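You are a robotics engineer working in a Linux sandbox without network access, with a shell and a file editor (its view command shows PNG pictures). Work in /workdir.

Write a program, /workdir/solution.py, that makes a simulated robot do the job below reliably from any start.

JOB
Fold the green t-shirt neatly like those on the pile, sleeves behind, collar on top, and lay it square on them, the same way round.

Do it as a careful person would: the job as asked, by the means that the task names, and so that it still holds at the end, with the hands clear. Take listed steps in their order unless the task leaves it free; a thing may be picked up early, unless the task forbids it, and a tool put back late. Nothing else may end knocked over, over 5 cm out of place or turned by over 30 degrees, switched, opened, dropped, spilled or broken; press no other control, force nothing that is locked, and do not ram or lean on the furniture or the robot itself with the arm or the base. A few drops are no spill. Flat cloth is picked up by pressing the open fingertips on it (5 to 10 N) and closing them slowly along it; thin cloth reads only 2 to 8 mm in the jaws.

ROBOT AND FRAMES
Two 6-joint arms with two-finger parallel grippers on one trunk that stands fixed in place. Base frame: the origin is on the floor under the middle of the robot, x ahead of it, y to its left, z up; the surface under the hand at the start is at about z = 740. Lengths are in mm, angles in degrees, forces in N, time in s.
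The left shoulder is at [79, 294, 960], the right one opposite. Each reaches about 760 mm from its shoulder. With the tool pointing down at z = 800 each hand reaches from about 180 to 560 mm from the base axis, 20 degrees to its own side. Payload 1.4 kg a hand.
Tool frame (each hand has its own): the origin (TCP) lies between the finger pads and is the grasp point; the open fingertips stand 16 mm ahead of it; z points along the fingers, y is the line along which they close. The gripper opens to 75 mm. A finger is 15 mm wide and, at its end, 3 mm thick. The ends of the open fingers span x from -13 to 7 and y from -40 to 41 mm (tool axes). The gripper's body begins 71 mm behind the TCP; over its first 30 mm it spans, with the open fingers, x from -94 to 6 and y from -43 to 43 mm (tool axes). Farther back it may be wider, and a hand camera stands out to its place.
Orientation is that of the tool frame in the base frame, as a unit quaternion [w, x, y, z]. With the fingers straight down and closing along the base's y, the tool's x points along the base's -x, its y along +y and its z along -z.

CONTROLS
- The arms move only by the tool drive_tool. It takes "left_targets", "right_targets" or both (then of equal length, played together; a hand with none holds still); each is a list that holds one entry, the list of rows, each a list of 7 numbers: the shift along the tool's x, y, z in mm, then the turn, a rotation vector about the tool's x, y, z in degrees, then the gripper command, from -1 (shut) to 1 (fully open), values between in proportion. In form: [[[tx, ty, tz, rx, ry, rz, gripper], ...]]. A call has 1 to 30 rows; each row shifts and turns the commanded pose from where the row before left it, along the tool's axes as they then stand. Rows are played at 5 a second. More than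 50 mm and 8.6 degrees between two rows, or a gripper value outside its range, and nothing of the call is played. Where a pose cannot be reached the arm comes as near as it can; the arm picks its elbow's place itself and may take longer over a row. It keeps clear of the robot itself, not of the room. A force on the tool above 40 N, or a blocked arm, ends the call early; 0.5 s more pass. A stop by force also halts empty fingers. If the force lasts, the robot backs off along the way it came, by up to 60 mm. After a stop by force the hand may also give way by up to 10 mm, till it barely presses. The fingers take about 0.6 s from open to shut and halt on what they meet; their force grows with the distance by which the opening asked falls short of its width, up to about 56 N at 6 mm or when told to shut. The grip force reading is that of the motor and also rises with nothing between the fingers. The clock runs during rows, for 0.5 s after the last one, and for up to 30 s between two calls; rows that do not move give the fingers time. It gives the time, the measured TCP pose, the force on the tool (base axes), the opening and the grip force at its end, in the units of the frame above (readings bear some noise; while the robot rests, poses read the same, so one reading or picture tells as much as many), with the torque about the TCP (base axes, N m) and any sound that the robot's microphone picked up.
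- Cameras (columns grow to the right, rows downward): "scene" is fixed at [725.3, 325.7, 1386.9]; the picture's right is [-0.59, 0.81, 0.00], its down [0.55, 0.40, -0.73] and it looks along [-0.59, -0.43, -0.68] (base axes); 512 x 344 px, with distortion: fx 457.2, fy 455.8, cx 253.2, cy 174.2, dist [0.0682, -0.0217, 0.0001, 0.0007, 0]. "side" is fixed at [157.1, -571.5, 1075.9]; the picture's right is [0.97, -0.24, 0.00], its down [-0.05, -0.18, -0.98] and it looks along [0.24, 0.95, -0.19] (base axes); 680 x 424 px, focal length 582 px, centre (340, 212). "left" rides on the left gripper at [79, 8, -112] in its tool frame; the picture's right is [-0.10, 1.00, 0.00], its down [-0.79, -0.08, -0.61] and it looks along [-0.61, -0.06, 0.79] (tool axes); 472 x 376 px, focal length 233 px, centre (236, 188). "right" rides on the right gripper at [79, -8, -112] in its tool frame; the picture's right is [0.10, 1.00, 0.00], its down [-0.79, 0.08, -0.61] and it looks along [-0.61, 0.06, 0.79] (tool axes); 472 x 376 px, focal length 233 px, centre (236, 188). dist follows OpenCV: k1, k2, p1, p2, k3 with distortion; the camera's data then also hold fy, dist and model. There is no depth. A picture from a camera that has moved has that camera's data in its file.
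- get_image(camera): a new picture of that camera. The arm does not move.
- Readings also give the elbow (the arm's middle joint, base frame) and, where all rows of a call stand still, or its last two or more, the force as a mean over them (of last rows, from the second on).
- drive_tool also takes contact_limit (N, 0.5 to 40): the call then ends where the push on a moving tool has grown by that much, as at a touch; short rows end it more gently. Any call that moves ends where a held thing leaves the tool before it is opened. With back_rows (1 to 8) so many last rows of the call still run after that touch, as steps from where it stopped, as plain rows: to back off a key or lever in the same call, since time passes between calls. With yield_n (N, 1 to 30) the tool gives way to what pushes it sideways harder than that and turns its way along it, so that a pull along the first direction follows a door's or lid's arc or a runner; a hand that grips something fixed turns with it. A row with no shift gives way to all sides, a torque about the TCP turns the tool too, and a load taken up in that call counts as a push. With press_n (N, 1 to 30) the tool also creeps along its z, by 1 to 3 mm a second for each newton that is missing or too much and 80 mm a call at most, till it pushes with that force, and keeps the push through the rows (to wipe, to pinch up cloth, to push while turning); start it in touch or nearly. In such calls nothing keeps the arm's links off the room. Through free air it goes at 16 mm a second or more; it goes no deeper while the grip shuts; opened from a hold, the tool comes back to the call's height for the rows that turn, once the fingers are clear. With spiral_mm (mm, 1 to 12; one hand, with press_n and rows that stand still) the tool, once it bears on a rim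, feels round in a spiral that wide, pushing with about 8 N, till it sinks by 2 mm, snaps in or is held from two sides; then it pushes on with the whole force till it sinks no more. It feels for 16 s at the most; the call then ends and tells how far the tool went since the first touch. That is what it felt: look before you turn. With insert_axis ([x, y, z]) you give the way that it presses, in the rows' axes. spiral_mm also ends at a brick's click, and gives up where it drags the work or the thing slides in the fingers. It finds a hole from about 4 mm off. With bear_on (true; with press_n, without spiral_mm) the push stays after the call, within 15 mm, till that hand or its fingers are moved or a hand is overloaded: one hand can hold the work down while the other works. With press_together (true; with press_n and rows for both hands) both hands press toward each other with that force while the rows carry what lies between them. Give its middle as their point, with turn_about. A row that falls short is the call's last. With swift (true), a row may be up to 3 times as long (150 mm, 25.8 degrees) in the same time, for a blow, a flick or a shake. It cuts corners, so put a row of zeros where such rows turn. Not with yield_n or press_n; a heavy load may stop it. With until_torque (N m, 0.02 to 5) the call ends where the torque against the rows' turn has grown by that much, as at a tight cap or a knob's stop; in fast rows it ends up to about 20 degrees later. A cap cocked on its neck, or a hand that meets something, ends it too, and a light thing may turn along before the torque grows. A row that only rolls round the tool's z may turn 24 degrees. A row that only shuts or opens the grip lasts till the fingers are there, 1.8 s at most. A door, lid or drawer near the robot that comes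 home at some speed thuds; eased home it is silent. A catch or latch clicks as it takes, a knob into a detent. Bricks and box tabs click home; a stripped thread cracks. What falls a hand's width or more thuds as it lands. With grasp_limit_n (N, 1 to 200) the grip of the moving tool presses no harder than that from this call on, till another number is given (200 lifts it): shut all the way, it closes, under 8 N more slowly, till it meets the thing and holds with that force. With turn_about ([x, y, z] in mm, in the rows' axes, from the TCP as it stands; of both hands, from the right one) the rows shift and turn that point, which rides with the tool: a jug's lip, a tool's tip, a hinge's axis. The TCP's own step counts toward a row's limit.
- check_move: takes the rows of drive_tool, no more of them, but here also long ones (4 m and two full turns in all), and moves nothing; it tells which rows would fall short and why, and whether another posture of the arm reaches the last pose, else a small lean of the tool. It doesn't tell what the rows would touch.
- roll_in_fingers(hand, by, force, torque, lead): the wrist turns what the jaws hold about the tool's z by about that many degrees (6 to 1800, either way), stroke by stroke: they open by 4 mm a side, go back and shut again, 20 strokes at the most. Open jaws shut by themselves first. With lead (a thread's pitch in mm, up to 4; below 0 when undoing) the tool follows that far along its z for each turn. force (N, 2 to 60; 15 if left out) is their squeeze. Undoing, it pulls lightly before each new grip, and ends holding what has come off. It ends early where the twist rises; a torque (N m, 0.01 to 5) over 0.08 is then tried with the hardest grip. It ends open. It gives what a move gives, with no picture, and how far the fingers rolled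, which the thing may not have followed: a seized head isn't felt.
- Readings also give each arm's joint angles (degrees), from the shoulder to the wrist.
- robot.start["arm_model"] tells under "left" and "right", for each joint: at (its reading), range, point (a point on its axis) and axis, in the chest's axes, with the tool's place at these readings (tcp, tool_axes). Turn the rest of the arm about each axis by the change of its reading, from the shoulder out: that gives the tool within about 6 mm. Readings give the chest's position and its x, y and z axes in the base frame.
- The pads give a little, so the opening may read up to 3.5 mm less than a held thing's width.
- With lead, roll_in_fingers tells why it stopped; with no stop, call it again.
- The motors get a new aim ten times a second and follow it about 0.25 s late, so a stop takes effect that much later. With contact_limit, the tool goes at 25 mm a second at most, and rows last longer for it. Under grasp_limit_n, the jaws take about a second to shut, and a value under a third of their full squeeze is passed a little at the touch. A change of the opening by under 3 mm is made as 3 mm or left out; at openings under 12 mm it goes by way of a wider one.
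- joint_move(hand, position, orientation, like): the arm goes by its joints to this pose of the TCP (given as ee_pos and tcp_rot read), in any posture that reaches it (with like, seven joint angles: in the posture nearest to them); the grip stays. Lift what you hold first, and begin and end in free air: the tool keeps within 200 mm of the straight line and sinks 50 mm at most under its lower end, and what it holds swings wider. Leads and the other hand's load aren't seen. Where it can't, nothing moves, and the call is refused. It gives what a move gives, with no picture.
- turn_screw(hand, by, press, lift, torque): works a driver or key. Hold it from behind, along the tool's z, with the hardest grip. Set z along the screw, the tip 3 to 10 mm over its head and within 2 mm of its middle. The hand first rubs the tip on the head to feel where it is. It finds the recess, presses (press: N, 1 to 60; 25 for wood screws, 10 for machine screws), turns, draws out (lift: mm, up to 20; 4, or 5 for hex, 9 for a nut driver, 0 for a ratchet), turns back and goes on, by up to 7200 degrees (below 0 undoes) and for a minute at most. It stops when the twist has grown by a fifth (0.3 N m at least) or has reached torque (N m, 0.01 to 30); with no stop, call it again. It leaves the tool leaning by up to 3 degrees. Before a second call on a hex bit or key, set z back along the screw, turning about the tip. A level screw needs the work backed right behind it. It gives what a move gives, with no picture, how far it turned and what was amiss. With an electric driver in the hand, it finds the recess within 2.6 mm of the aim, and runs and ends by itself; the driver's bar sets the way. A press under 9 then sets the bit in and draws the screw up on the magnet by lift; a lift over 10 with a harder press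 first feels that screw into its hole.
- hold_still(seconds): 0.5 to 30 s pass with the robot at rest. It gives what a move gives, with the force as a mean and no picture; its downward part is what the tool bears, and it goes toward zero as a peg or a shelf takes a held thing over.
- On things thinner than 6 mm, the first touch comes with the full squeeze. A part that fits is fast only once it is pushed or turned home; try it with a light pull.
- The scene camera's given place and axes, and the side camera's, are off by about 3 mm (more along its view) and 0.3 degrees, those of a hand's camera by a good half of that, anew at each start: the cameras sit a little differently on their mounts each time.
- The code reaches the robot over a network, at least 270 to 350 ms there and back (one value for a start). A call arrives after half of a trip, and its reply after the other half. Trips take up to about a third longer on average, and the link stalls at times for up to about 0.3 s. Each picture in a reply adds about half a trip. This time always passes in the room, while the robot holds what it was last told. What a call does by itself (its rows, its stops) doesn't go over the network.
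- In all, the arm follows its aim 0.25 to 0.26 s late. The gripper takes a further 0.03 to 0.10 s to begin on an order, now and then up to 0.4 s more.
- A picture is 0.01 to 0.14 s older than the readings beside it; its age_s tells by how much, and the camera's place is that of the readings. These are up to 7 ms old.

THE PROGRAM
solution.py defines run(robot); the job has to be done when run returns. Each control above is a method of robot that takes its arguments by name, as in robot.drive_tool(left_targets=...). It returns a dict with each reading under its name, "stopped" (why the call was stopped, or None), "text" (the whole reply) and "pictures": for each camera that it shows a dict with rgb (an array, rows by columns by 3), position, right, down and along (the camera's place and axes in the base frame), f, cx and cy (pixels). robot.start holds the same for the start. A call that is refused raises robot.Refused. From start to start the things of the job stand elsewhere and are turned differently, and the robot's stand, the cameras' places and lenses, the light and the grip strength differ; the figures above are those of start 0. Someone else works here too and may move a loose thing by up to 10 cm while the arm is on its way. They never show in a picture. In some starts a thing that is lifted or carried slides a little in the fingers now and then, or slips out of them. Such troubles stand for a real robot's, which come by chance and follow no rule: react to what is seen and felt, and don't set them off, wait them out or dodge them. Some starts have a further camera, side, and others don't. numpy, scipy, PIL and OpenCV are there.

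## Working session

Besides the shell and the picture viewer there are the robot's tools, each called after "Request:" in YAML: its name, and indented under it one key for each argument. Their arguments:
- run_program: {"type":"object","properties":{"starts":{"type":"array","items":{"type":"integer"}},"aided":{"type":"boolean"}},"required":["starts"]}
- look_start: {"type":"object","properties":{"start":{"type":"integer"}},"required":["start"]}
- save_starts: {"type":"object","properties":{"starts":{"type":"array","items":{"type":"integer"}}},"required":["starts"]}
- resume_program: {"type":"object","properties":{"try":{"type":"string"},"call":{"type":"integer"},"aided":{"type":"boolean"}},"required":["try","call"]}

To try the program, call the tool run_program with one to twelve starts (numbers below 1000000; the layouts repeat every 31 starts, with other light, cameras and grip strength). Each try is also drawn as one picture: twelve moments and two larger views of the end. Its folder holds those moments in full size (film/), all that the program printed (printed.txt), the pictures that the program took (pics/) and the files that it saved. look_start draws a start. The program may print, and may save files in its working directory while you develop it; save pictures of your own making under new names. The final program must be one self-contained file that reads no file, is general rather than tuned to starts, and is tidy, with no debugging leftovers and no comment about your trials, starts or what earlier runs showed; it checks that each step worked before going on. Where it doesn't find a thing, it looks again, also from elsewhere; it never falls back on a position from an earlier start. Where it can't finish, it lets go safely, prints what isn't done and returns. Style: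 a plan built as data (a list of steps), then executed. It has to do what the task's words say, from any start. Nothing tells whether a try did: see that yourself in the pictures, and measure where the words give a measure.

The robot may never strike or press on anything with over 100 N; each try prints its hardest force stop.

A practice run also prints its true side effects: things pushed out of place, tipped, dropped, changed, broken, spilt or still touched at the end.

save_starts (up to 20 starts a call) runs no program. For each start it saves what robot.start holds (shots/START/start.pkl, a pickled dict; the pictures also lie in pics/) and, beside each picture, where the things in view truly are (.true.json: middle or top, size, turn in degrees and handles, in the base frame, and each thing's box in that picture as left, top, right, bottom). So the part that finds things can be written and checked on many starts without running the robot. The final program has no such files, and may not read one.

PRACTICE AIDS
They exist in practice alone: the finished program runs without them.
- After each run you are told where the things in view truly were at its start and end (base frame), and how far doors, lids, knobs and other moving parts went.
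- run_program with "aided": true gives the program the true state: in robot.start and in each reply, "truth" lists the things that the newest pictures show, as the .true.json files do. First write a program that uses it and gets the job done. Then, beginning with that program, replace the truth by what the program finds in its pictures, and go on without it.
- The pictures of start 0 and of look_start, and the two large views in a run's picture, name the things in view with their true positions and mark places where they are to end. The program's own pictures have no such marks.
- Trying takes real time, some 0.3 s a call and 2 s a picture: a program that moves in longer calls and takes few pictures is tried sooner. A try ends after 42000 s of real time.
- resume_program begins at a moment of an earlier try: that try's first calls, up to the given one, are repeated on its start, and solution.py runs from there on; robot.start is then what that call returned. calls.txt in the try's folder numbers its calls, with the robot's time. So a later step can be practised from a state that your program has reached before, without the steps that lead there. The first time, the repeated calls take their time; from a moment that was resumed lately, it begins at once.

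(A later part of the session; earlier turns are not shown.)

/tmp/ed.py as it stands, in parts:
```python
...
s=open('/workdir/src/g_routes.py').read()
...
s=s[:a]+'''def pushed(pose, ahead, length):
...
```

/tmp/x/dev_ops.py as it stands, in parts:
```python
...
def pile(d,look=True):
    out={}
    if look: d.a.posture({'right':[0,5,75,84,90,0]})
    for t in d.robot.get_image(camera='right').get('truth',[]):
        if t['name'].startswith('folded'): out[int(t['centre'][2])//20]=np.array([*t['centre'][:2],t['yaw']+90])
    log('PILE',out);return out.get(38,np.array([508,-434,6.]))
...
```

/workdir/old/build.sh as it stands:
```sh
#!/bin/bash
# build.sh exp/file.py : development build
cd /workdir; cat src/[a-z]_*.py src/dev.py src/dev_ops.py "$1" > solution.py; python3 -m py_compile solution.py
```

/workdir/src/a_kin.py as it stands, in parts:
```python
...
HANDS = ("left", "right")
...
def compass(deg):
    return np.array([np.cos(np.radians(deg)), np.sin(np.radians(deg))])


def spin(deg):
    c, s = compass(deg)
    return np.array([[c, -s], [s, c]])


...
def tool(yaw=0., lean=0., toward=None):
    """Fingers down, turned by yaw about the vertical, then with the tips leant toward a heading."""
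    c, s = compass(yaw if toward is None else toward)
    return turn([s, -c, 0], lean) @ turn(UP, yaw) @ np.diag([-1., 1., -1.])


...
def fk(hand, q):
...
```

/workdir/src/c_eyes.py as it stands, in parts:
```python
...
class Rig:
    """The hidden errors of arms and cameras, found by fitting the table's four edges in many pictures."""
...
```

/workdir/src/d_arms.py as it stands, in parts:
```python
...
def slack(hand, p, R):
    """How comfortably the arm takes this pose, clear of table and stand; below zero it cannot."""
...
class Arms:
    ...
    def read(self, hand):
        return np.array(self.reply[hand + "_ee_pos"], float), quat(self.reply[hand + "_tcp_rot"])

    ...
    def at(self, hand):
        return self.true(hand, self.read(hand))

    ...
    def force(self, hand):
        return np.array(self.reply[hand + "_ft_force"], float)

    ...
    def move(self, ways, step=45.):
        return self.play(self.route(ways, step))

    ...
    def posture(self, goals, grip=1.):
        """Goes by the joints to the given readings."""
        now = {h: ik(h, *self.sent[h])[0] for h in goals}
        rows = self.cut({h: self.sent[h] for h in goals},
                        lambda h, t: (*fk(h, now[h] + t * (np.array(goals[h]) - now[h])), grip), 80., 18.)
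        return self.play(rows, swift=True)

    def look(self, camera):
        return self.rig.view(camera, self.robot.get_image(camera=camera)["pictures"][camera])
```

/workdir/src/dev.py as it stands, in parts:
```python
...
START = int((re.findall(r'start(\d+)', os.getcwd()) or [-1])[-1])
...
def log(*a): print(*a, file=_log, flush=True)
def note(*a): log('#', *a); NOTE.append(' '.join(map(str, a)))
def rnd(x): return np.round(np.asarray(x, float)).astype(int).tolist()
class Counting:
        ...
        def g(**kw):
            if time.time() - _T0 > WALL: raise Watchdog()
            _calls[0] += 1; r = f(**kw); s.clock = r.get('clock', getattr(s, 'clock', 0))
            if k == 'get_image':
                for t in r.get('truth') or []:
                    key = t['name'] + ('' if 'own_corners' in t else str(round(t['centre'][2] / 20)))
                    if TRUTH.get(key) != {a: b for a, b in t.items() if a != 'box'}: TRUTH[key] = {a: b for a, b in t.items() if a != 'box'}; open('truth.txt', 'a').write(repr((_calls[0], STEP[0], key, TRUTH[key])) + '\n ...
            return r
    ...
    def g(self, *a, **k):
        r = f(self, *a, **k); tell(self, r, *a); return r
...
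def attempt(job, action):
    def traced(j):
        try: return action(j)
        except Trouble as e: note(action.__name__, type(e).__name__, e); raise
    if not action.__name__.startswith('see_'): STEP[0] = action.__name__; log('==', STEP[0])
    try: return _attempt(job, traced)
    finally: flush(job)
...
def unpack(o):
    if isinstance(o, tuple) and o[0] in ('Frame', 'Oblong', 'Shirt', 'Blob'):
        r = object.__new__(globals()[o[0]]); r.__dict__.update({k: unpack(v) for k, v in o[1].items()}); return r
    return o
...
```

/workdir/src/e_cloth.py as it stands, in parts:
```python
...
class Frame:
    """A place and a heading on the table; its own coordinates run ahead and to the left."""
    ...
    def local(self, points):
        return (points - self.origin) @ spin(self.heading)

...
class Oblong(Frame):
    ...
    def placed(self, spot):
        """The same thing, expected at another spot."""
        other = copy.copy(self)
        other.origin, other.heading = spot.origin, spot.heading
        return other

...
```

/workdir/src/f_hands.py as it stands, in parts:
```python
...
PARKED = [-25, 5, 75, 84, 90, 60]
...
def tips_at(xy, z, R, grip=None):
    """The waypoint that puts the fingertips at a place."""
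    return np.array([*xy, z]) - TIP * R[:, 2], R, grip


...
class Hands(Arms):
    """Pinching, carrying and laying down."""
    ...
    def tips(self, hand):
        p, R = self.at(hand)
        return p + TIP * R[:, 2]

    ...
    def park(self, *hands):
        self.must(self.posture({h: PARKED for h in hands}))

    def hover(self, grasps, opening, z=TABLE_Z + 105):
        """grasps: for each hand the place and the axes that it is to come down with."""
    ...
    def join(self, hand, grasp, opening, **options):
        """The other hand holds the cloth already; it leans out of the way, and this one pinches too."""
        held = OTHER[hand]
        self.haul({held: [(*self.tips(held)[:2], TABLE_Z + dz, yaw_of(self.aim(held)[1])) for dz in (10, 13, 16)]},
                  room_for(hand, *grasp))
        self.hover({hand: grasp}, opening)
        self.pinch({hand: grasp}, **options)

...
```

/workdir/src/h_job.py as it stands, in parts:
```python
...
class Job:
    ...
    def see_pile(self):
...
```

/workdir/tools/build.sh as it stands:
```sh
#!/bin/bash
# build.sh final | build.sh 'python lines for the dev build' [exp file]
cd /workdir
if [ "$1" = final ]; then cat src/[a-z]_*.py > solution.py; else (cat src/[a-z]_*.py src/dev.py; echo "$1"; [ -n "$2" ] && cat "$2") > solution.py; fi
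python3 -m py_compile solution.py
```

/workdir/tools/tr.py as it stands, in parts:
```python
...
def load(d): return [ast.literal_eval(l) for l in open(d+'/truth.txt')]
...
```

```bash
cd /workdir; cat > tools/insp.py <<'E'
"""insp.py out cols files: oblique inspection pictures, turned upright and cropped round the cloth"""
import cv2,sys,numpy as np
ims=[]
for f in sys.argv[3:]:
    im=cv2.imread(f)[::-1,::-1]; g=im.astype(float)+4; m=np.uint8((np.log(g[...,2]/g[...,1])<-.1)&(np.log(g[...,0]/g[...,1])<-.2)); m=cv2.morphologyEx(m,cv2.MORPH_OPEN,np.ones((5,5)))
    n,l,st,c=cv2.connectedComponentsWithStats(m); k=1+st[1:,4].argmax() if n>1 else 0; x,y=int(st[k,0]+st[k,2]/2),int(st[k,1]+st[k,3]/2)
    p=cv2.copyMakeBorder(im,200,200,200,200,0)[y+200-85:y+200+85,x+200-150:x+200+150]
    p=cv2.resize(np.uint8(255*(p/255.)**.7),None,fx=2,fy=2,interpolation=cv2.INTER_CUBIC); cv2.putText(p,f.split('runs/')[-1].replace('start',''),(5,15),0,.5,(0,255,255),1); ims.append(p)
c=int(sys.argv[2])
while len(ims)%c: ims.append(ims[0]*0)
cv2.imwrite(sys.argv[1],np.vstack([np.hstack(ims[i:i+c]) for i in range(0,len(ims),c)]))
E
python3 tools/insp.py v/m.png 3 runs/037_start{561,566,573,578,582,584}/insp_a_R.png runs/037_start{561,566,573,578,582,584}/insp_a_L.png; for s in 561 566 573 578 582 584; do sed -n '/== fold_sides/,/CHECKPOINT 8/p' runs/037_start$s/log.txt | grep -E 'pinched|shirt|span|\| l.*\| r' | tail -8 | cut -c1-200; done
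```

```text
c202 288s r98 n18      | l [275, -183, 1268] l78 e[9, 4, -7] F[0, 2, -3] g4.1 | r [496, -306, 1280] l71 e[-7, 14, 2] F[-9, 5, -10] g6.8
c205 292s r74 n12      | l [317, 56, 1080] l57 e[5, -1, -5] F[5, -1, 2] g4.1 | r [556, -36, 1092] l49 e[-4, -2, 4] F[-3, -3, -2] g6.8
c208 297s r104 n15      | l [258, -291, 819] l41 e[5, 2, 10] F[-2, 3, 1] g4.1 | r [514, -333, 818] l40 e[2, 5, 8] F[0, 1, 3] g6.8
c211 300s r46 n5      | l [254, -289, 864] l39 e[1, 4, -16] F[0, 2, -2] g30.0 | r [509, -335, 872] l39 e[-2, 3, -8] F[4, 0, -3] g29.7
c216 308s r1 n7      | l [431, 91, 1103] l27 e[3, -2, -3] F[1, -1, 2] g75.1 | r [357, -518, 1086] l24 e[-2, -1, -3] F[3, -7, 5] g75.1
shirt [360, -178] -9.3 n1 sides [159.0, 138.0] back [98.0, 103.0, 0.0] front [227.0, 264.0, 254.0, 265.0, 0.0]
c233 328s r2 n10      | l [356, 387, 1086] l13 e[-1, -3, -1] F[-5, -3, -6] g75.1 | r [347, -390, 1084] l10 e[3, 4, 0] F[3, -1, 2] g75.1
c238 336s r1 n8      | l [356, 388, 1086] l13 e[-1, -2, 0] F[-4, -2, -4] g75.1 | r [343, -394, 1085] l11 e[-2, 0, 0] F[-3, 0, -4] g75.1
c175 265s r105 n18      | l [287, -140, 1269] l70 e[13, 4, -9] F[1, 3, -6] g4.6 | r [516, -269, 1273] l79 e[-6, 15, -3] F[-8, 5, -8] g7.2
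c178 270s r82 n12      | l [330, 97, 1086] l40 e[3, -1, -4] F[7, -3, 4] g4.6 | r [578, -2, 1088] l56 e[-5, -1, 2] F[0, 0, 3] g7.0
c181 275s r87 n14      | l [273, -247, 819] l33 e[8, 2, 8] F[-6, 11, 1] g4.6 | r [530, -300, 815] l43 e[2, 5, 6] F[-4, 2, 2] g7.0
c184 278s r47 n5      | l [269, -244, 863] l31 e[5, 5, -18] F[-2, 5, -2] g29.5 | r [527, -302, 871] l42 e[0, 3, -8] F[-1, 0, -3] g30.0
c189 286s r1 n7      | l [424, 100, 1098] l24 e[1, -5, -3] F[6, -1, 5] g74.9 | r [374, -525, 1087] l26 e[2, -3, -4] F[4, -6, 5] g74.9
shirt [392, -145] -12.1 n1 sides [153.0, 133.0] back [94.0, 105.0, 0.0] front [142.0, 252.0, 243.0, 249.0, 0.0]
c209 314s r2 n10      | l [341, 392, 1084] l10 e[-1, -3, -1] F[-4, -1, -6] g74.9 | r [365, -395, 1086] l14 e[5, 0, -2] F[4, -2, 3] g74.9
c214 322s r1 n9      | l [341, 393, 1084] l10 e[-1, -2, -1] F[-3, -1, -4] g74.9 | r [362, -395, 1081] l13 e[2, 0, -7] F[1, -2, 1] g74.9
c176 258s r94 n18      | l [300, -163, 1263] l71 e[16, 4, -14] F[-5, 6, -12] g4.7 | r [537, -298, 1269] l77 e[-2, 9, -7] F[6, -1, 7] g6.7
c179 262s r67 n12      | l [333, 76, 1083] l47 e[5, 0, -5] F[8, -1, 3] g4.7 | r [591, -23, 1090] l60 e[-5, -2, 4] F[1, 0, 4] g6.7
c182 268s r90 n15      | l [280, -270, 815] l40 e[8, 3, 4] F[-8, 13, 2] g4.7 | r [549, -320, 815] l40 e[0, 3, 5] F[1, 1, 4] g6.7
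c185 271s r47 n5      | l [275, -268, 863] l39 e[3, 5, -17] F[3, -3, -3] g29.7 | r [548, -323, 870] l40 e[-1, 0, -10] F[-2, 1, -4] g29.5
c190 278s r1 n7      | l [449, 96, 1103] l28 e[5, 1, -5] F[8, -2, 4] g75.1 | r [361, -520, 1086] l25 e[-1, -3, -6] F[-1, -1, 0] g74.9
shirt [365, -181] -8.0 n1 sides [144.0, 165.0] back [47.0, 106.0, 91.0] front [111.0, 267.0, 253.0, 261.0, 231.0]
c207 300s r2 n9      | l [369, 402, 1086] l17 e[0, -3, -2] F[-5, -3, -6] g75.1 | r [351, -391, 1082] l10 e[2, 2, -5] F[4, -1, 4] g74.9
c212 308s r1 n8      | l [369, 402, 1087] l17 e[-1, -2, -2] F[-2, -2, -4] g75.1 | r [349, -393, 1086] l12 e[0, 0, -1] F[-1, 1, -1] g74.9
c176 261s r109 n19      | l [304, -166, 1270] l74 e[9, 4, -7] F[0, 2, -2] g5.4 | r [531, -299, 1275] l79 e[-8, 13, -1] F[-8, 4, -8] g8.5
c179 265s r81 n11      | l [350, 70, 1083] l47 e[3, -3, -5] F[0, 0, -1] g5.4 | r [596, -29, 1088] l57 e[-5, 0, 2] F[6, 2, 4] g8.3
c182 271s r102 n14      | l [289, -271, 815] l40 e[6, 4, 5] F[-7, 12, 2] g5.3 | r [545, -326, 816] l41 e[0, 4, 7] F[1, 1, 3] g8.3
c185 274s r53 n5      | l [284, -273, 865] l39 e[1, 2, -14] F[-2, 5, -2] g30.3 | r [542, -328, 871] l40 e[-2, 3, -9] F[-1, 0, -2] g30.3
c190 282s r1 n7      | l [436, 91, 1108] l28 e[0, -5, 2] F[3, -1, 2] g75.0 | r [366, -526, 1089] l27 e[-2, -4, -3] F[3, -6, 4] g75.0
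shirt [387, -178] -9.0 n1 sides [160.0, 157.0] back [86.0, 104.0, 97.0] front [209.0, 252.0, 239.0, 249.0, 234.0]
c207 303s r2 n9      | l [364, 396, 1086] l15 e[3, -3, -2] F[-2, -1, -3] g75.0 | r [359, -397, 1083] l13 e[1, -1, -5] F[2, -2, 1] g75.0
c212 311s r1 n8      | l [364, 396, 1086] l15 e[3, -3, -1] F[-4, -1, -4] g75.0 | r [357, -397, 1088] l14 e[-1, -1, 0] F[-5, 2, -5] g75.0
c198 276s r107 n19      | l [309, -168, 1268] l74 e[9, 6, -8] F[-2, 6, -8] g4.7 | r [538, -299, 1283] l80 e[-11, 13, 8] F[-10, 6, -9] g8.1
c201 281s r75 n13      | l [343, 74, 1079] l55 e[4, 1, -7] F[9, -2, 2] g4.7 | r [592, -15, 1085] l60 e[-5, -3, 1] F[0, -2, 1] g8.1
c204 286s r101 n15      | l [299, -277, 819] l41 e[6, 2, 10] F[-9, 14, 2] g4.7 | r [560, -314, 816] l40 e[-2, 4, 7] F[-1, 1, 3] g8.1
c207 289s r56 n5      | l [299, -279, 888] l41 e[5, 0, 9] F[-4, 7, 2] g30.4 | r [560, -319, 870] l40 e[-2, -1, -9] F[-1, 1, -2] g30.1
c212 297s r1 n7      | l [445, 88, 1110] l29 e[4, -5, -1] F[7, 0, 4] g75.0 | r [371, -525, 1093] l28 e[1, -4, -3] F[3, -7, 3] g75.0
shirt [381, -164] -4.6 n1 sides [147.0, 120.0] back [55.0, 94.0, 0.0] front [229.0, 254.0, 246.0, 256.0, 0.0]
c229 318s r2 n10      | l [368, 396, 1090] l16 e[-1, 0, 0] F[-6, -3, -6] g75.0 | r [362, -391, 1091] l13 e[4, 1, 1] F[3, -1, 2] g75.0
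c234 326s r1 n9      | l [368, 397, 1091] l16 e[-1, 0, 1] F[-3, -2, -4] g75.0 | r [359, -393, 1083] l13 e[0, -1, -7] F[-2, 0, -4] g75.0
c199 282s r101 n19      | l [316, -161, 1264] l73 e[13, 6, -14] F[1, 4, -6] g4.6 | r [536, -291, 1270] l77 e[-8, 15, -7] F[5, 0, 8] g7.6
c202 286s r67 n11      | l [366, 78, 1082] l47 e[6, 1, -7] F[9, -1, 4] g4.6 | r [605, -27, 1087] l63 e[-5, 1, 1] F[-8, -3, -2] g7.4
c205 291s r109 n15      | l [299, -268, 820] l40 e[7, 2, 9] F[-8, 14, 2] g4.6 | r [553, -326, 817] l41 e[3, 3, 6] F[2, 1, 3] g7.4
c208 294s r51 n5      | l [294, -267, 865] l39 e[2, 3, -16] F[4, -6, -1] g29.7 | r [549, -325, 871] l39 e[-1, 3, -10] F[-7, 0, -3] g30.4
c213 302s r1 n7      | l [444, 90, 1114] l30 e[3, -3, -3] F[6, -2, 5] g74.5 | r [365, -531, 1082] l25 e[0, -5, -5] F[6, -9, 7] g75.0
shirt [411, -174] -11.3 n1 sides [150.0, 159.0] back [81.0, 98.0, 99.0] front [182.0, 257.0, 243.0, 255.0, 238.0]
c233 327s r2 n10      | l [372, 395, 1087] l16 e[2, -2, -7] F[-2, -3, -6] g74.5 | r [355, -401, 1083] l14 e[1, 0, -2] F[3, -1, 3] g75.0
c238 335s r1 n9      | l [372, 396, 1088] l17 e[2, -2, -6] F[-1, 0, -2] g74.5 | r [357, -402, 1079] l13 e[3, -1, -6] F[-4, 1, -6] g75.0
```

View /workdir/v/m.png

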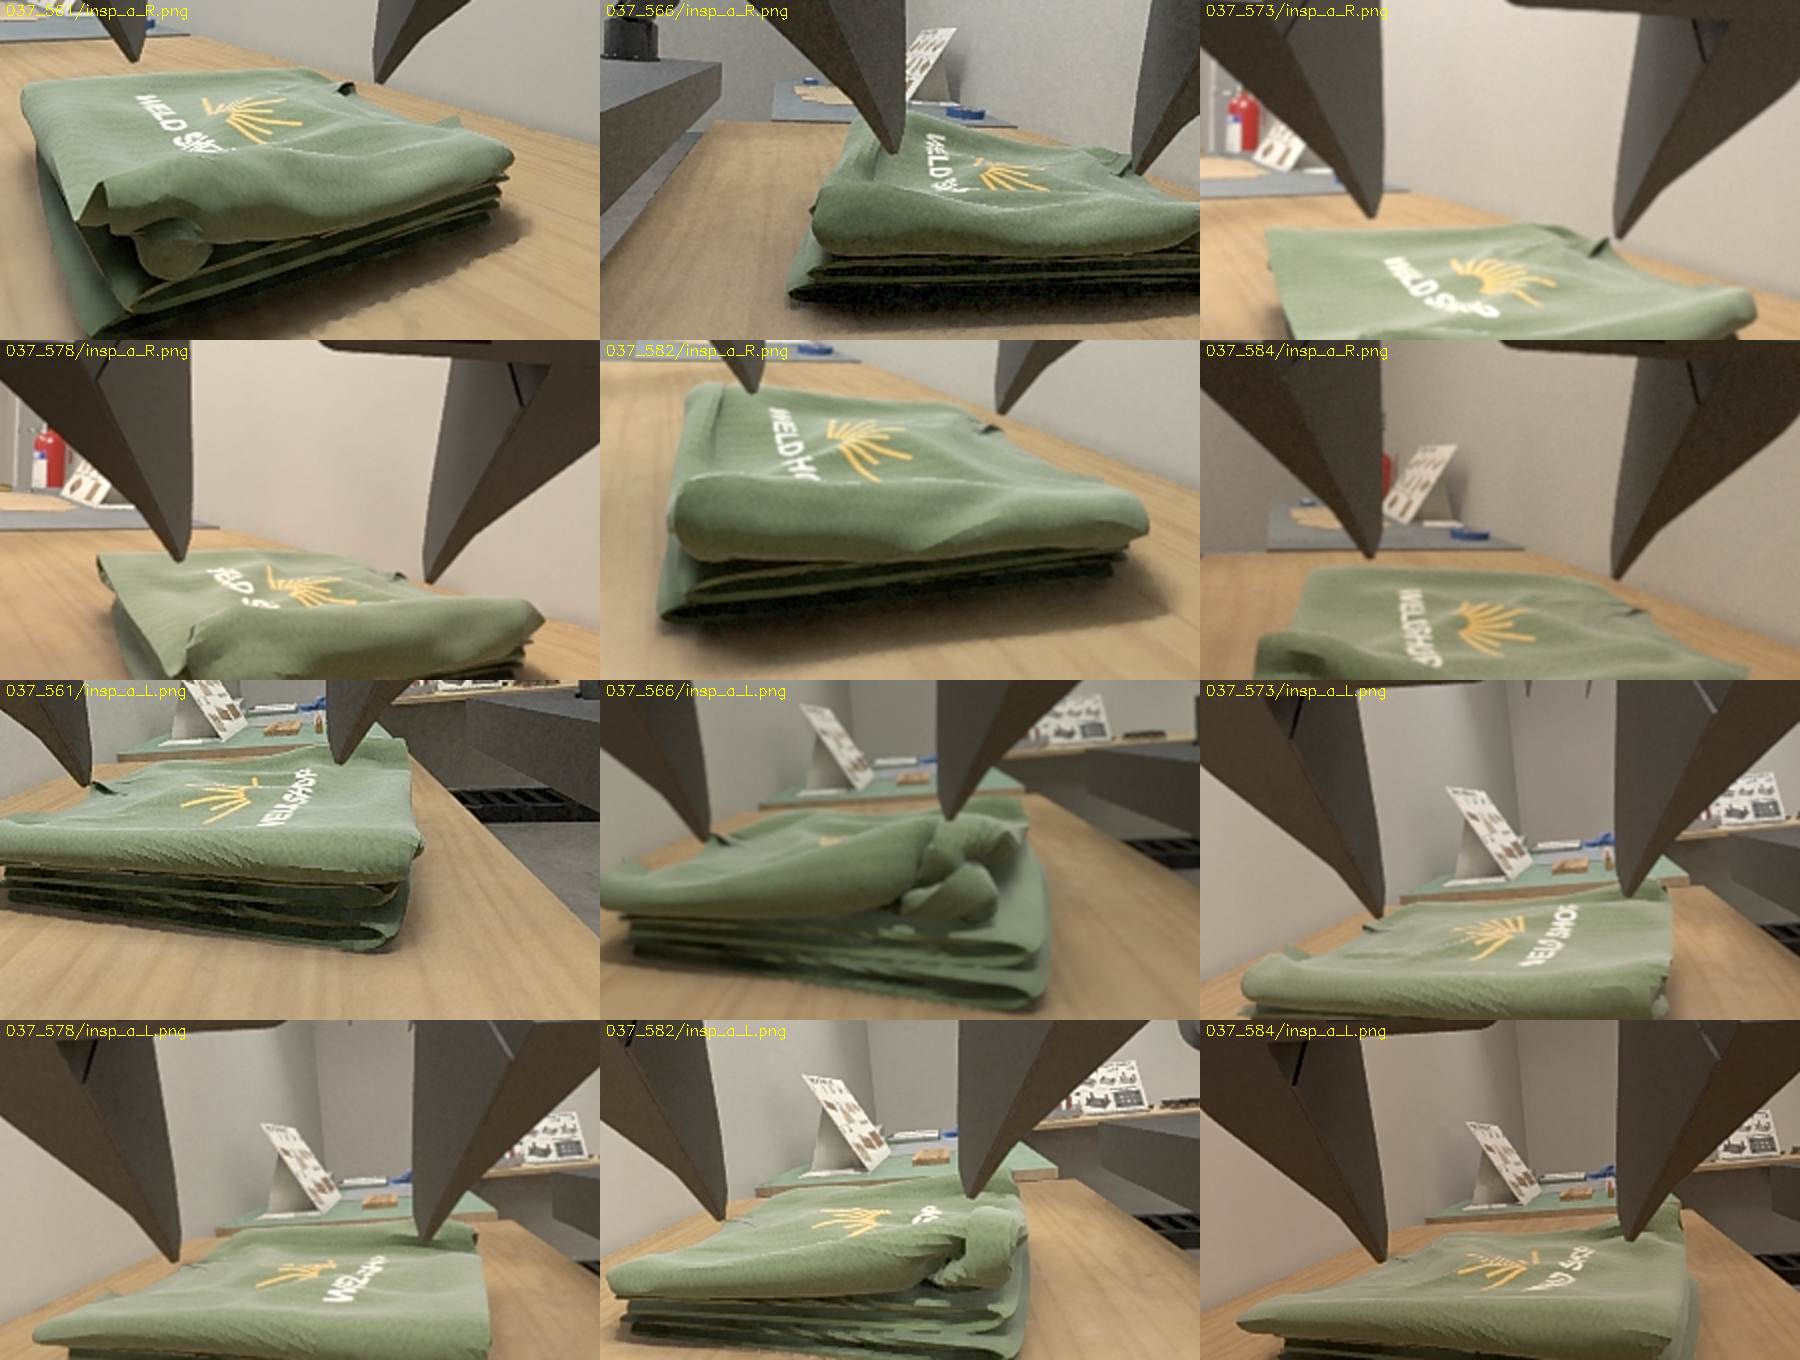

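```bash
cd /workdir; mkdir -p old/v037; cp src/*.py old/v037/; cat > exp/e30.py <<'E'
def offs():
    lo, hi = TRUTH.get('folded green t-shirt37'), TRUTH.get('folded green t-shirt38')
    return '%s%+.0f' % (rnd((np.array(lo['centre'][:2]) - hi['centre'][:2]) @ spin(hi['yaw'] + 90)), lo['yaw'] - hi['yaw']), rnd(hi['centre'][:2]), round(hi['yaw'] + 90)
def packet():
    hi, sh = TRUTH.get('folded green t-shirt38'), TRUTH['green t-shirt']
    F = Frame(hi['centre'][:2], hi['yaw'] + 90) if hi else PF[0]
    c = F.local(np.array(sh['corners'])[:, :2]); c = c[np.argsort(np.arctan2(c[:, 1], c[:, 0]))]
    return 'top%.0f mid%.0f %s neck%s' % (sh['top_z'], sh['centre'][2], str(rnd(c)).replace(' ', ''), rnd(F.local(np.array(sh['neck'][:2]))))
PF = []
def slide2(job, pile, goal, depth, step):
    hands = job.hands
    way = np.linspace([*pile.origin, pile.heading], [*goal.origin, goal.heading], 7)
    for lean in range(0, 50, 5):
        axes = [tool(deg, lean) for deg in way[:, 2]]
        if min(slack("right", *tips_at(w[:2], 779 + dz, R)[:2]) for w, R in zip(way, axes) for dz in (-depth, 40)) > 3: break
    hands.hover({"right": (pile.origin, axes[0])}, 1., 860)
    hands.move({"right": [tips_at(pile.origin, z, axes[0]) for z in [800, *np.linspace(786, 779 - depth, 5)]]}, 25.)
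    f0 = hands.force('right')
    ok = hands.move({"right": [tips_at(w[:2], 779 - depth, R) for w, R in zip(way, axes)]}, step)
    f1, e = hands.force('right'), hands.tips('right')[:2] - goal.origin
    here, R = hands.tips("right")[:2], hands.at("right")[1]
    hands.move({"right": [tips_at(here, 779 + dz, R) for dz in (-depth / 2, -10, 8, 90)]})
    hands.hover({'right': (here - [70, 0], tool(0, 0))}, 1., 1000); hands.look('right')
    note('d%d v%d F%d/%d e%s' % (depth, step, f0[2], f1[2], rnd(e)), offs()[0], '' if ok else 'STOP'); log(offs())
def slides(robot):
    job = Job(robot); attempt(job, Job.calibrate); job.see_pile(); job.hands.park(*HANDS); home = job.pile; note(*offs())
    hi = lambda: Frame(np.array(TRUTH['folded green t-shirt38']['centre'][:2]) + d0, TRUTH['folded green t-shirt38']['yaw'] + 90)
    d0 = home.origin - TRUTH['folded green t-shirt38']['centre'][:2]
    far, near = Frame((500, -480), -18), Frame((510, -270), -7)
    for depth, step in ((46, 22), (36, 22), (26, 11), (26, 22), (18, 22)):
        for goal in (near, far): slide2(job, hi(), goal, depth, step)
def at_end(robot):
    job = Job.__new__(Job); job.rig = Rig.__new__(Rig); s = pickle.load(open(sorted(glob.glob('/workdir/runs/*_start%d/step8.pkl' % START))[-1], 'rb'))
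    job.rig.__dict__.update(s['rig']); job.hands = Hands(robot, job.rig); job.hands.sent = {h: fk(h, np.array(PARKED, float)) for h in HANDS}
    job.__dict__.update({k: unpack(v) for k, v in s['job'].items()}); job.views = None; job.pile = job.pile.placed(job.home); return job
def side_view(job, tag):
    h, p = job.hands, job.pile; aim = p.at(-60, -100)
    C = [(aim - d * compass(az), z, tool(az + 180, lean, az)) for az in (10, 0, -15, -30, -45, -60) for d, z, lean in ((230, 860, 75), (200, 880, 70))]
    c = next((c for c in C if c[0][0] > 215 and min(slack('right', *tips_at(c[0], c[1] + dz, c[2])[:2]) for dz in (0, 70)) > 3), None)
    if c is not None:
        h.hover({'right': (c[0], c[2])}, 1., c[1] + 70); h.move({'right': [tips_at(*c)]}); v = h.look('right'); h.move({'right': [tips_at(c[0], c[1] + 70, c[2])]})
        cv2.imwrite('insp_%s.png' % tag, v.rgb[..., ::-1]); h.park('right')
    h.hover({'right': (p.at(-70, 0), tool(p.heading))}, 1., 1030); v = h.look('right'); cv2.imwrite('above_%s.png' % tag, v.rgb[..., ::-1]); note(tag, packet())
def smooth(job, aheads, z0, z1, left0=-70, left1=-170):
    h, p = job.hands, job.pile
    for ahead in aheads:
        a, b = p.at(ahead, left0), p.at(ahead, left1); R = tool(p.heading - 90)
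        h.hover({'right': (a, R)}, 1., 880)
        h.move({'right': [tips_at(a, z, R) for z in (779 + z0 + 20, 779 + z0)]}, 25.)
        h.move({'right': [tips_at(b, 779 + z1, R), tips_at(b, 870, R)]}, 20.)
def wipes(robot):
    job = at_end(robot); job.see_pile(); PF.append(job.pile); job.hands.park(*HANDS); side_view(job, 'a')
    for tag, args in VARIANT[START]: smooth(job, *args); side_view(job, tag)
def run(robot):
    try:
        signal.signal(signal.SIGPROF, _bark); signal.setitimer(signal.ITIMER_PROF, 300, 5)
        robot = Counting(robot); (slides if robot.start['clock'] < 1 else wipes)(robot)
    except BaseException: log(traceback.format_exc()); print(traceback.format_exc()[-400:])
    finally: signal.setitimer(signal.ITIMER_PROF, 0)
    print('; '.join(NOTE)[-700:])
VARIANT = {582: [('b', ([-125, 10], 26, 24)), ('c', ([-125, 10], 14, 12))], 561: [('b', ([-125, 10], 14, 12))], 578: [('b', ([-125, 10], 20, 18)), ('c', ([-125, 10], 4, 4))]}
E
tools/build.sh '' exp/e30.py; tail -2 runs/037_start582/calls.txt | cut -c1-150; tail -1 runs/037_start561/calls.txt | cut -c1-150;  tail -1 runs/037_start578/calls.txt | cut -c1-150
```

```text
300 409.0 s get_image
301 413.9 s drive_tool
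349 483.7 s drive_tool
301 435.3 s drive_tool
```

Request:
resume_program:
  try: "037_start582"
  call: 301
  aided: true

```text
start 582: the program ran to its end; ended at 464 s after 35 calls; force stops 0; side effects: none; picture: runs/038_start582/film.png
truly, at the start (base frame, mm): green t-shirt middle [347.0, 154.0, 761.0], its own corners (two of the hem, then the upper outer ends) [[214.0, 213.0, 741.0], [365.0, 170.0, 745.0], [219.0, 135.0, 744.0], [255.0, 311.0, 741.0]], the middle of its top edge [429.0, 240.0, 741.0], 24% lying open; folded green t-shirt middle [443.0, -401.0, 769.0], turned -106.0 degrees; folded green t-shirt middle [446.0, -391.0, 749.0], turned -108.0 degrees
truly, at the end (base frame, mm): green t-shirt middle [419.0, -407.0, 790.0], its own corners (two of the hem, then the upper outer ends) [[549.0, -421.0, 781.0], [514.0, -561.0, 787.0], [475.0, -411.0, 794.0], [465.0, -440.0, 780.0]], the middle of its top edge [588.0, -456.0, 781.0], 30% lying open; folded green t-shirt middle [448.0, -404.0, 769.0], turned -106.0 degrees; folded green t-shirt middle [450.0, -394.0, 749.0], turned -109.0 degrees
a top832 mid792 [[-182,-131],[131,-151],[141,141],[-173,133]] neck[151, 6]; b top832 mid791 [[-182,-143],[132,-151],[141,141],[-173,132]] neck[152, 5]; c top838 mid790 [[-184,-150],[139,-151],[127,132],[-173,121]] neck[149, -11]
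```

```bash
cd /workdir; ls runs/038_start582; python3 - <<'E'
import cv2,glob,numpy as np
A=[cv2.resize(cv2.imread(f)[::-1,::-1][76:],None,fx=1.3,fy=1.3) for f in sorted(glob.glob('runs/038_*/insp_*.png'))]
B=[cv2.resize(cv2.imread(f)[::-1,::-1][76:],None,fx=1.3,fy=1.3) for f in sorted(glob.glob('runs/038_*/above_*.png'))]
cv2.imwrite('v/m.png',np.uint8(255*(np.vstack([np.hstack(x) for x in (A,B) if x])/255.)**.8))
E
grep '|' runs/038_start582/log.txt | cut -c1-120 | tail -22
```

```text
above_a.png
above_b.png
above_c.png
calls.txt
film
film.png
log.txt
pics
printed.txt
solution.py
truth.txt
c20 435s r1 n6      | r [283, -430, 896] l0 e[0, -2, 0] F[3, -2, 1] g75.0
c21 437s r1 n4      | r [284, -431, 827] l0 e[1, -4, 6] F[-1, -1, 3] g75.0
c22 440s r25 n10      | r [250, -521, 881] l0 e[-2, 1, -5] F[1, 1, -2] g75.0
c23 441s r1 n3      | r [406, -474, 898] l0 e[-5, -4, 2] F[-2, 1, -1] g75.0
c24 443s r1 n4      | r [410, -474, 828] l0 e[-1, -4, 7] F[1, -1, 3] g75.0
c25 445s r24 n10      | r [378, -562, 878] l0 e[-2, 3, -8] F[0, 2, -3] g75.0
c26 448s r1 n6      | r [360, -374, 1044] l11 e[6, 2, -2] F[2, -1, 2] g75.0
c28 450s r1 n6      | r [283, -425, 898] l1 e[0, 3, 2] F[5, -2, 1] g75.0
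c29 452s r5 n4      | r [284, -429, 814] l1 e[1, -1, 5] F[1, 0, 4] g75.0
c30 455s r43 n11      | r [252, -519, 882] l0 e[0, 4, -5] F[1, 1, -3] g75.0
c31 456s r1 n3      | r [409, -467, 901] l0 e[-2, 3, 5] F[-7, 5, -2] g75.0
c32 458s r4 n4      | r [415, -469, 817] l0 e[4, 1, 8] F[2, -1, 1] g75.0
c33 461s r47 n11      | r [381, -563, 879] l0 e[1, 2, -7] F[-4, 3, -3] g75.0
c34 463s r1 n6      | r [357, -375, 1045] l11 e[2, 1, -1] F[0, -1, 0] g75.0
```

View /workdir/v/m.png

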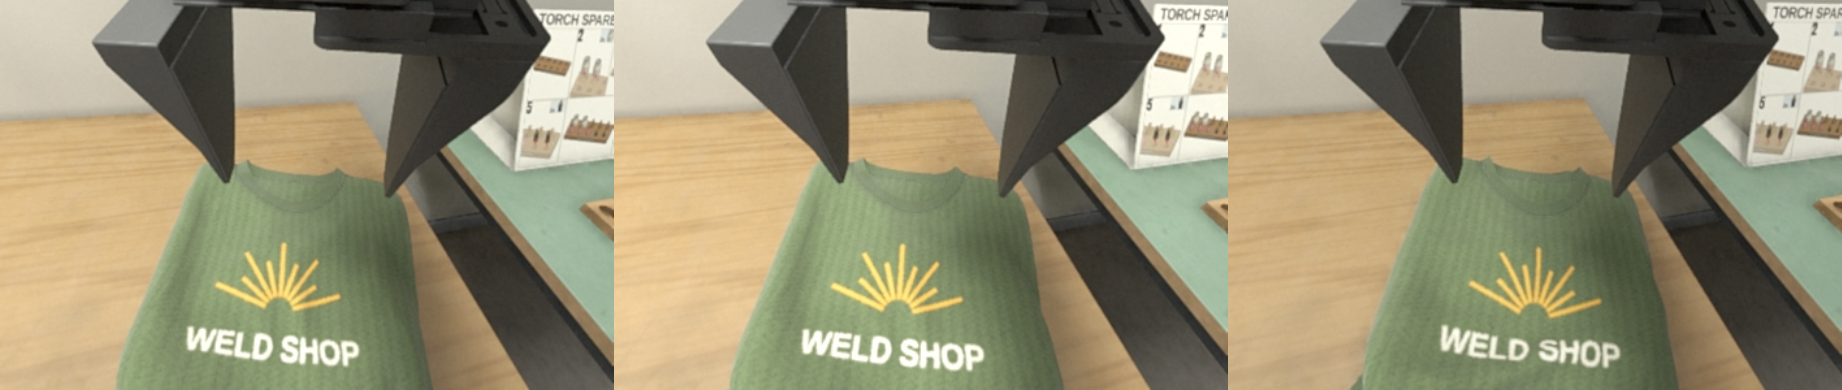

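```bash
cd /workdir; sed -i "s/^VARIANT = .*/VARIANT = {561: [('b', ([-135], 26, 24)), ('c', ([-20], 26, 24)), ('d', ([-135], 26, 16, -100, -165))], 578: [('b', ([-135, -20], 26, 24))], 584: [('b', ([-135, -20], 26, 24))], 573: [('b', ([-135, -20], 26, 24))], 577: [('b', ([-135, -20], 26, 24))]}/" exp/e30.py; tools/build.sh '' exp/e30.py
```

```text
(no output)
```

Request:
resume_program:
  try: "037_start561"
  call: 349
  aided: true

```text
start 561: the program ran to its end; ended at 530 s after 34 calls; force stops 2, the hardest at 40 N; side effects: none; picture: runs/039_start561/film.png
truly, at the start (base frame, mm): green t-shirt middle [458.0, 9.0, 761.0], its own corners (two of the hem, then the upper outer ends) [[336.0, 90.0, 741.0], [479.0, 22.0, 745.0], [328.0, 12.0, 744.0], [394.0, 179.0, 741.0]], the middle of its top edge [553.0, 80.0, 741.0], 24% lying open; folded green t-shirt middle [451.0, -436.0, 769.0], turned -76.0 degrees; folded green t-shirt middle [452.0, -428.0, 749.0], turned -79.0 degrees
truly, at the end (base frame, mm): green t-shirt middle [431.0, -444.0, 790.0], its own corners (two of the hem, then the upper outer ends) [[550.0, -392.0, 785.0], [569.0, -480.0, 780.0], [460.0, -415.0, 795.0], [494.0, -448.0, 780.0]], the middle of its top edge [615.0, -387.0, 781.0], 32% lying open; folded green t-shirt middle [451.0, -437.0, 769.0], turned -75.0 degrees; folded green t-shirt middle [452.0, -428.0, 749.0], turned -78.0 degrees
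a top830 mid791 [[-183,-142],[136,-143],[155,143],[-185,136]] neck[173, 12]; b top816 mid790 [[-179,-158],[135,-144],[155,142],[-186,132]] neck[172, 10]; c top813 mid790 [[-180,-158],[133,-146],[155,140],[-186,132]] neck[171, 6]; d top813 mid790 [[-180,-158],[133,-146],[155,140],[-186,132]] neck[171, 6]
```

Request:
resume_program:
  try: "037_start578"
  call: 301
  aided: true

```text
start 578: the program ran to its end; ended at 471 s after 27 calls; force stops 1, the hardest at 40 N; side effects: none; picture: runs/040_start578/film.png
truly, at the start (base frame, mm): green t-shirt middle [355.0, 61.0, 761.0], its own corners (two of the hem, then the upper outer ends) [[212.0, 91.0, 741.0], [369.0, 81.0, 745.0], [233.0, 16.0, 744.0], [232.0, 195.0, 741.0]], the middle of its top edge [417.0, 163.0, 741.0], 24% lying open; folded green t-shirt middle [462.0, -502.0, 769.0], turned -92.0 degrees; folded green t-shirt middle [467.0, -502.0, 749.0], turned -95.0 degrees
truly, at the end (base frame, mm): green t-shirt middle [444.0, -510.0, 789.0], its own corners (two of the hem, then the upper outer ends) [[575.0, -469.0, 781.0], [542.0, -634.0, 794.0], [489.0, -511.0, 793.0], [510.0, -522.0, 780.0]], the middle of its top edge [624.0, -527.0, 781.0], 32% lying open; folded green t-shirt middle [472.0, -502.0, 769.0], turned -92.0 degrees; folded green t-shirt middle [477.0, -503.0, 749.0], turned -95.0 degrees
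a top825 mid790 [[-173,-151],[135,-150],[142,156],[-188,146]] neck[158, -10]; b top820 mid789 [[-185,-148],[125,-160],[143,153],[-188,146]] neck[153, -20]
```

Request:
run_program:
  starts: [570,582,550,553,585,581]
  aided: true

```text
start 570: the program ran to its end; ended at 152 s after 108 calls; force stops 0; side effects: tee pile was pushed out of place; picture: runs/041_start570/film.png
truly, at the start (base frame, mm): green t-shirt middle [407.0, 17.0, 761.0], its own corners (two of the hem, then the upper outer ends) [[277.0, 84.0, 741.0], [426.0, 32.0, 745.0], [278.0, 6.0, 744.0], [324.0, 179.0, 741.0]], the middle of its top edge [494.0, 99.0, 741.0], 24% lying open
truly, at the end (base frame, mm): green t-shirt middle [407.0, 22.0, 761.0], its own corners (two of the hem, then the upper outer ends) [[277.0, 85.0, 741.0], [426.0, 34.0, 745.0], [277.0, 6.0, 744.0], [324.0, 179.0, 741.0]], the middle of its top edge [493.0, 99.0, 741.0], 24% lying open; folded green t-shirt middle [507.0, -468.0, 769.0], turned -94.0 degrees; folded green t-shirt middle [506.0, -502.0, 749.0], turned -99.0 degrees
[0, 11]-2 [495, -427] -17; d46 v22 F14/13 e[11, -40] [2, -30]-4 ; d46 v22 F13/13 e[25, 33] [0, -28]-4 ; d36 v22 F10/10 e[32, -32] [2, -33]-3 ; d36 v22 F8/9 e[24, 25] [2, -29]-5 ; d26 v11 F8/6 e[20, -25] [2, -32]-4 ; d26 v11 F7/7 e[13, 20] [3, -36]-4 ; d26 v22 F7/6 e[6, -23] [1, -33]-5 ; d26 v22 F7/7 e[12, 22] [3, -34]-5 ; d18 v22 F5/4 e[2, -21] [1, -27]-4 ; d18 v22 F5/4 e[5, 17] [1, -34]-5

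start 582: the program ran to its end; ended at 156 s after 108 calls; force stops 0; side effects: tee pile was pushed out of place; picture: runs/041_start582/film.png
truly, at the start (base frame, mm): green t-shirt middle [347.0, 154.0, 761.0], its own corners (two of the hem, then the upper outer ends) [[214.0, 213.0, 741.0], [365.0, 170.0, 745.0], [219.0, 135.0, 744.0], [255.0, 311.0, 741.0]], the middle of its top edge [429.0, 240.0, 741.0], 24% lying open; folded green t-shirt middle [443.0, -401.0, 769.0], turned -106.0 degrees; folded green t-shirt middle [446.0, -391.0, 749.0], turned -108.0 degrees
truly, at the end (base frame, mm): green t-shirt middle [347.0, 154.0, 761.0], its own corners (two of the hem, then the upper outer ends) [[214.0, 213.0, 741.0], [365.0, 170.0, 745.0], [219.0, 135.0, 744.0], [255.0, 311.0, 741.0]], the middle of its top edge [429.0, 240.0, 741.0], 24% lying open; folded green t-shirt middle [515.0, -464.0, 769.0], turned -97.0 degrees; folded green t-shirt middle [519.0, -464.0, 749.0], turned -99.0 degrees
[0, 10]-2 [443, -401] -16; d46 v22 F17/13 e[-13, -30] [3, 4]-3 ; d46 v22 F15/13 e[16, 34] [3, 7]-3 ; d36 v22 F10/11 e[15, -30] [4, 2]-3 ; d36 v22 F11/11 e[20, 23] [3, 5]-2 ; d26 v11 F8/8 e[20, -24] [4, 1]-3 ; d26 v11 F8/7 e[16, 20] [5, 0]-3 ; d26 v22 F8/5 e[10, -23] [4, -1]-2 ; d26 v22 F9/5 e[17, 22] [4, -2]-2 ; d18 v22 F6/5 e[5, -19] [4, 2]-2 ; d18 v22 F4/5 e[9, 16] [4, 0]-2

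start 550: the program ran to its end; ended at 166 s after 108 calls; force stops 0; side effects: tee pile was pushed out of place; picture: runs/041_start550/film.png
truly, at the start (base frame, mm): green t-shirt middle [493.0, 41.0, 761.0], its own corners (two of the hem, then the upper outer ends) [[364.0, 110.0, 741.0], [513.0, 56.0, 745.0], [364.0, 31.0, 744.0], [412.0, 204.0, 741.0]], the middle of its top edge [581.0, 122.0, 741.0], 24% lying open; folded green t-shirt middle [549.0, -432.0, 769.0], turned -80.0 degrees; folded green t-shirt middle [551.0, -419.0, 749.0], turned -82.0 degrees
truly, at the end (base frame, mm): green t-shirt middle [493.0, 42.0, 761.0], its own corners (two of the hem, then the upper outer ends) [[364.0, 110.0, 741.0], [513.0, 56.0, 745.0], [364.0, 31.0, 744.0], [412.0, 204.0, 741.0]], the middle of its top edge [581.0, 122.0, 741.0], 24% lying open; folded green t-shirt middle [492.0, -467.0, 769.0], turned -90.0 degrees; folded green t-shirt middle [497.0, -465.0, 749.0], turned -93.0 degrees
[4, 12]-2 [549, -432] 10; d46 v22 F14/13 e[48, -37] [4, 6]-3 ; d46 v22 F13/10 e[53, 18] [5, 2]-2 ; d36 v22 F12/9 e[42, -31] [5, -1]-2 ; d36 v22 F11/8 e[33, 22] [3, 1]-3 ; d26 v11 F9/7 e[21, -25] [3, 1]-3 ; d26 v11 F10/8 e[16, 22] [5, -1]-2 ; d26 v22 F8/8 e[6, -24] [4, -2]-3 ; d26 v22 F8/7 e[13, 22] [5, 2]-2 ; d18 v22 F5/3 e[4, -19] [4, -1]-2 ; d18 v22 F5/4 e[8, 16] [5, 2]-3

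start 553: the program ran to its end; ended at 160 s after 108 calls; force stops 0; side effects: tee pile was pushed out of place; picture: runs/041_start553/film.png
truly, at the start (base frame, mm): green t-shirt middle [483.0, -79.0, 761.0], its own corners (two of the hem, then the upper outer ends) [[385.0, 29.0, 741.0], [506.0, -73.0, 745.0], [358.0, -44.0, 744.0], [463.0, 101.0, 741.0]], the middle of its top edge [593.0, -34.0, 741.0], 24% lying open
truly, at the end (base frame, mm): green t-shirt middle [487.0, -6.0, 763.0], its own corners (two of the hem, then the upper outer ends) [[407.0, 114.0, 741.0], [508.0, -7.0, 745.0], [366.0, 45.0, 744.0], [490.0, 156.0, 741.0]], the middle of its top edge [594.0, -1.0, 741.0], 21% lying open; folded green t-shirt middle [522.0, -443.0, 769.0], turned -93.0 degrees; folded green t-shirt middle [526.0, -443.0, 749.0], turned -96.0 degrees
[5, 3]-2 [469, -631] 0; d46 v22 F12/11 e[34, -36] [5, 3]-3 ; d46 v22 F13/9 e[32, 23] [5, 3]-3 ; d36 v22 F10/10 e[24, -33] [4, 0]-3 ; d36 v22 F9/9 e[24, 21] [5, 1]-3 ; d26 v11 F7/7 e[15, -30] [4, 2]-3 ; d26 v11 F7/6 e[14, 20] [4, 1]-3 ; d26 v22 F6/5 e[5, -25] [4, -1]-3 ; d26 v22 F5/6 e[11, 19] [5, 4]-3 ; d18 v22 F6/4 e[1, -19] [3, 2]-3 ; d18 v22 F4/3 e[8, 15] [4, 0]-3

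start 585: the program ran to its end; ended at 158 s after 108 calls; force stops 0; side effects: none; picture: runs/041_start585/film.png
truly, at the start (base frame, mm): green t-shirt middle [459.0, 71.0, 761.0], its own corners (two of the hem, then the upper outer ends) [[354.0, 173.0, 741.0], [481.0, 79.0, 745.0], [332.0, 97.0, 744.0], [426.0, 249.0, 741.0]], the middle of its top edge [565.0, 124.0, 741.0], 24% lying open; folded green t-shirt middle [518.0, -460.0, 769.0], turned -102.0 degrees
truly, at the end (base frame, mm): green t-shirt middle [459.0, 71.0, 761.0], its own corners (two of the hem, then the upper outer ends) [[354.0, 173.0, 741.0], [481.0, 79.0, 745.0], [332.0, 97.0, 744.0], [426.0, 249.0, 741.0]], the middle of its top edge [565.0, 124.0, 741.0], 24% lying open; folded green t-shirt middle [507.0, -467.0, 769.0], turned -96.0 degrees; folded green t-shirt middle [511.0, -468.0, 749.0], turned -99.0 degrees
[3, 7]-3 [518, -460] -12; d46 v22 F13/12 e[23, -37] [3, 4]-2 ; d46 v22 F15/14 e[29, 33] [2, 6]-3 ; d36 v22 F11/11 e[33, -31] [4, 3]-2 ; d36 v22 F11/10 e[26, 24] [2, 6]-2 ; d26 v11 F8/6 e[23, -26] [4, 3]-3 ; d26 v11 F9/8 e[16, 20] [4, 3]-3 ; d26 v22 F7/7 e[10, -27] [4, 1]-2 ; d26 v22 F8/7 e[16, 22] [4, -1]-3 ; d18 v22 F3/6 e[5, -24] [4, 3]-3 ; d18 v22 F6/5 e[11, 17] [4, -1]-3

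start 581: the program ran to its end; ended at 157 s after 108 calls; force stops 0; side effects: tee pile was pushed out of place; picture: runs/041_start581/film.png
truly, at the start (base frame, mm): green t-shirt middle [493.0, 41.0, 761.0], its own corners (two of the hem, then the upper outer ends) [[364.0, 110.0, 741.0], [513.0, 56.0, 745.0], [364.0, 31.0, 744.0], [412.0, 204.0, 741.0]], the middle of its top edge [581.0, 122.0, 741.0], 24% lying open; folded green t-shirt middle [549.0, -432.0, 769.0], turned -80.0 degrees; folded green t-shirt middle [551.0, -419.0, 749.0], turned -82.0 degrees
truly, at the end (base frame, mm): green t-shirt middle [493.0, 42.0, 761.0], its own corners (two of the hem, then the upper outer ends) [[364.0, 110.0, 741.0], [513.0, 56.0, 745.0], [364.0, 31.0, 744.0], [412.0, 204.0, 741.0]], the middle of its top edge [581.0, 122.0, 741.0], 24% lying open; folded green t-shirt middle [494.0, -469.0, 769.0], turned -95.0 degrees; folded green t-shirt middle [498.0, -471.0, 749.0], turned -98.0 degrees
[4, 12]-2 [549, -432] 10; d46 v22 F15/12 e[48, -35] [6, 4]-2 ; d46 v22 F13/11 e[53, 17] [4, -1]-3 ; d36 v22 F12/13 e[43, -30] [4, 0]-3 ; d36 v22 F12/9 e[32, 21] [1, 7]-3 ; d26 v11 F8/8 e[24, -26] [3, 4]-2 ; d26 v11 F9/7 e[17, 22] [3, 2]-2 ; d26 v22 F10/7 e[12, -28] [4, 1]-2 ; d26 v22 F8/8 e[14, 23] [4, -1]-2 ; d18 v22 F6/5 e[5, -23] [3, 0]-3 ; d18 v22 F5/5 e[8, 17] [4, -2]-3
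```

```bash
cd /workdir; python3 - <<'E'
import sys; sys.path.insert(0,'tools')
from tr import *
for d in ('runs/037_start570','runs/041_start570'):
    for t in load(d):
        if t[2].startswith('folded') and t[0]<(150 if '037' in d else 50): print(d[5:8],t[0],t[1],t[2][-2:],t[3]['centre'],t[3]['yaw'],{k:v for k,v in t[3].items() if k in('size','top_z','tilt')})
E
cat > exp/e31.py <<'E'
exec(open('/workdir/exp/e30.py').read())
def slides(robot):
    job = Job(robot); attempt(job, Job.calibrate); job.see_pile(); hands = job.hands; hands.park(*HANDS); pile = job.pile; note(*offs())
    hands.posture({'left': [-50, 22, 58, 84, 66, 40]})
    def see(tag):
        hands.look('right'); hands.look('scene'); o = offs(); lo = TRUTH['folded green t-shirt37']; note(tag, o[0], o[1], 'z', lo['centre'][2], TRUTH['folded green t-shirt38']['centre'][2])
    hands.park('left'); R = tool(pile.heading)
    hands.hover({"right": (pile.origin, R)}, 1., 880); see('hover')
    hands.move({"right": [tips_at(pile.origin, z, R) for z in [800, *np.linspace(786, 753, 5)]]}, 25.); see('press')
    for k in range(1, 7):
        hands.move({"right": [tips_at(pile.origin + k * np.array([4, 25]), 753, tool(pile.heading + 1.5 * k))]}, 22.); see(k)
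    hands.move({"right": [tips_at(hands.tips('right')[:2], z, R) for z in (770, 790, 880)]}); see('up')
E
tools/build.sh '' exp/e31.py
```

```text
037 2 calibrate 38 [495.0, -427.0, 769.0] -107.0 {'size': [286.0, 372.0, 20.0], 'tilt': 0}
037 2 calibrate 37 [498.0, -416.0, 749.0] -109.0 {'size': [286.0, 372.0, 20.0], 'tilt': 0}
037 146 fetch_pile 37 [514.0, -262.0, 749.0] -105.0 {'size': [286.0, 372.0, 20.0], 'tilt': 0}
037 146 fetch_pile 38 [517.0, -191.0, 769.0] -100.0 {'size': [286.0, 372.0, 20.0], 'tilt': 0}
041 2 calibrate 38 [495.0, -427.0, 769.0] -107.0 {'size': [286.0, 372.0, 20.0], 'tilt': 0}
041 2 calibrate 37 [498.0, -416.0, 749.0] -109.0 {'size': [286.0, 372.0, 20.0], 'tilt': 0}
```

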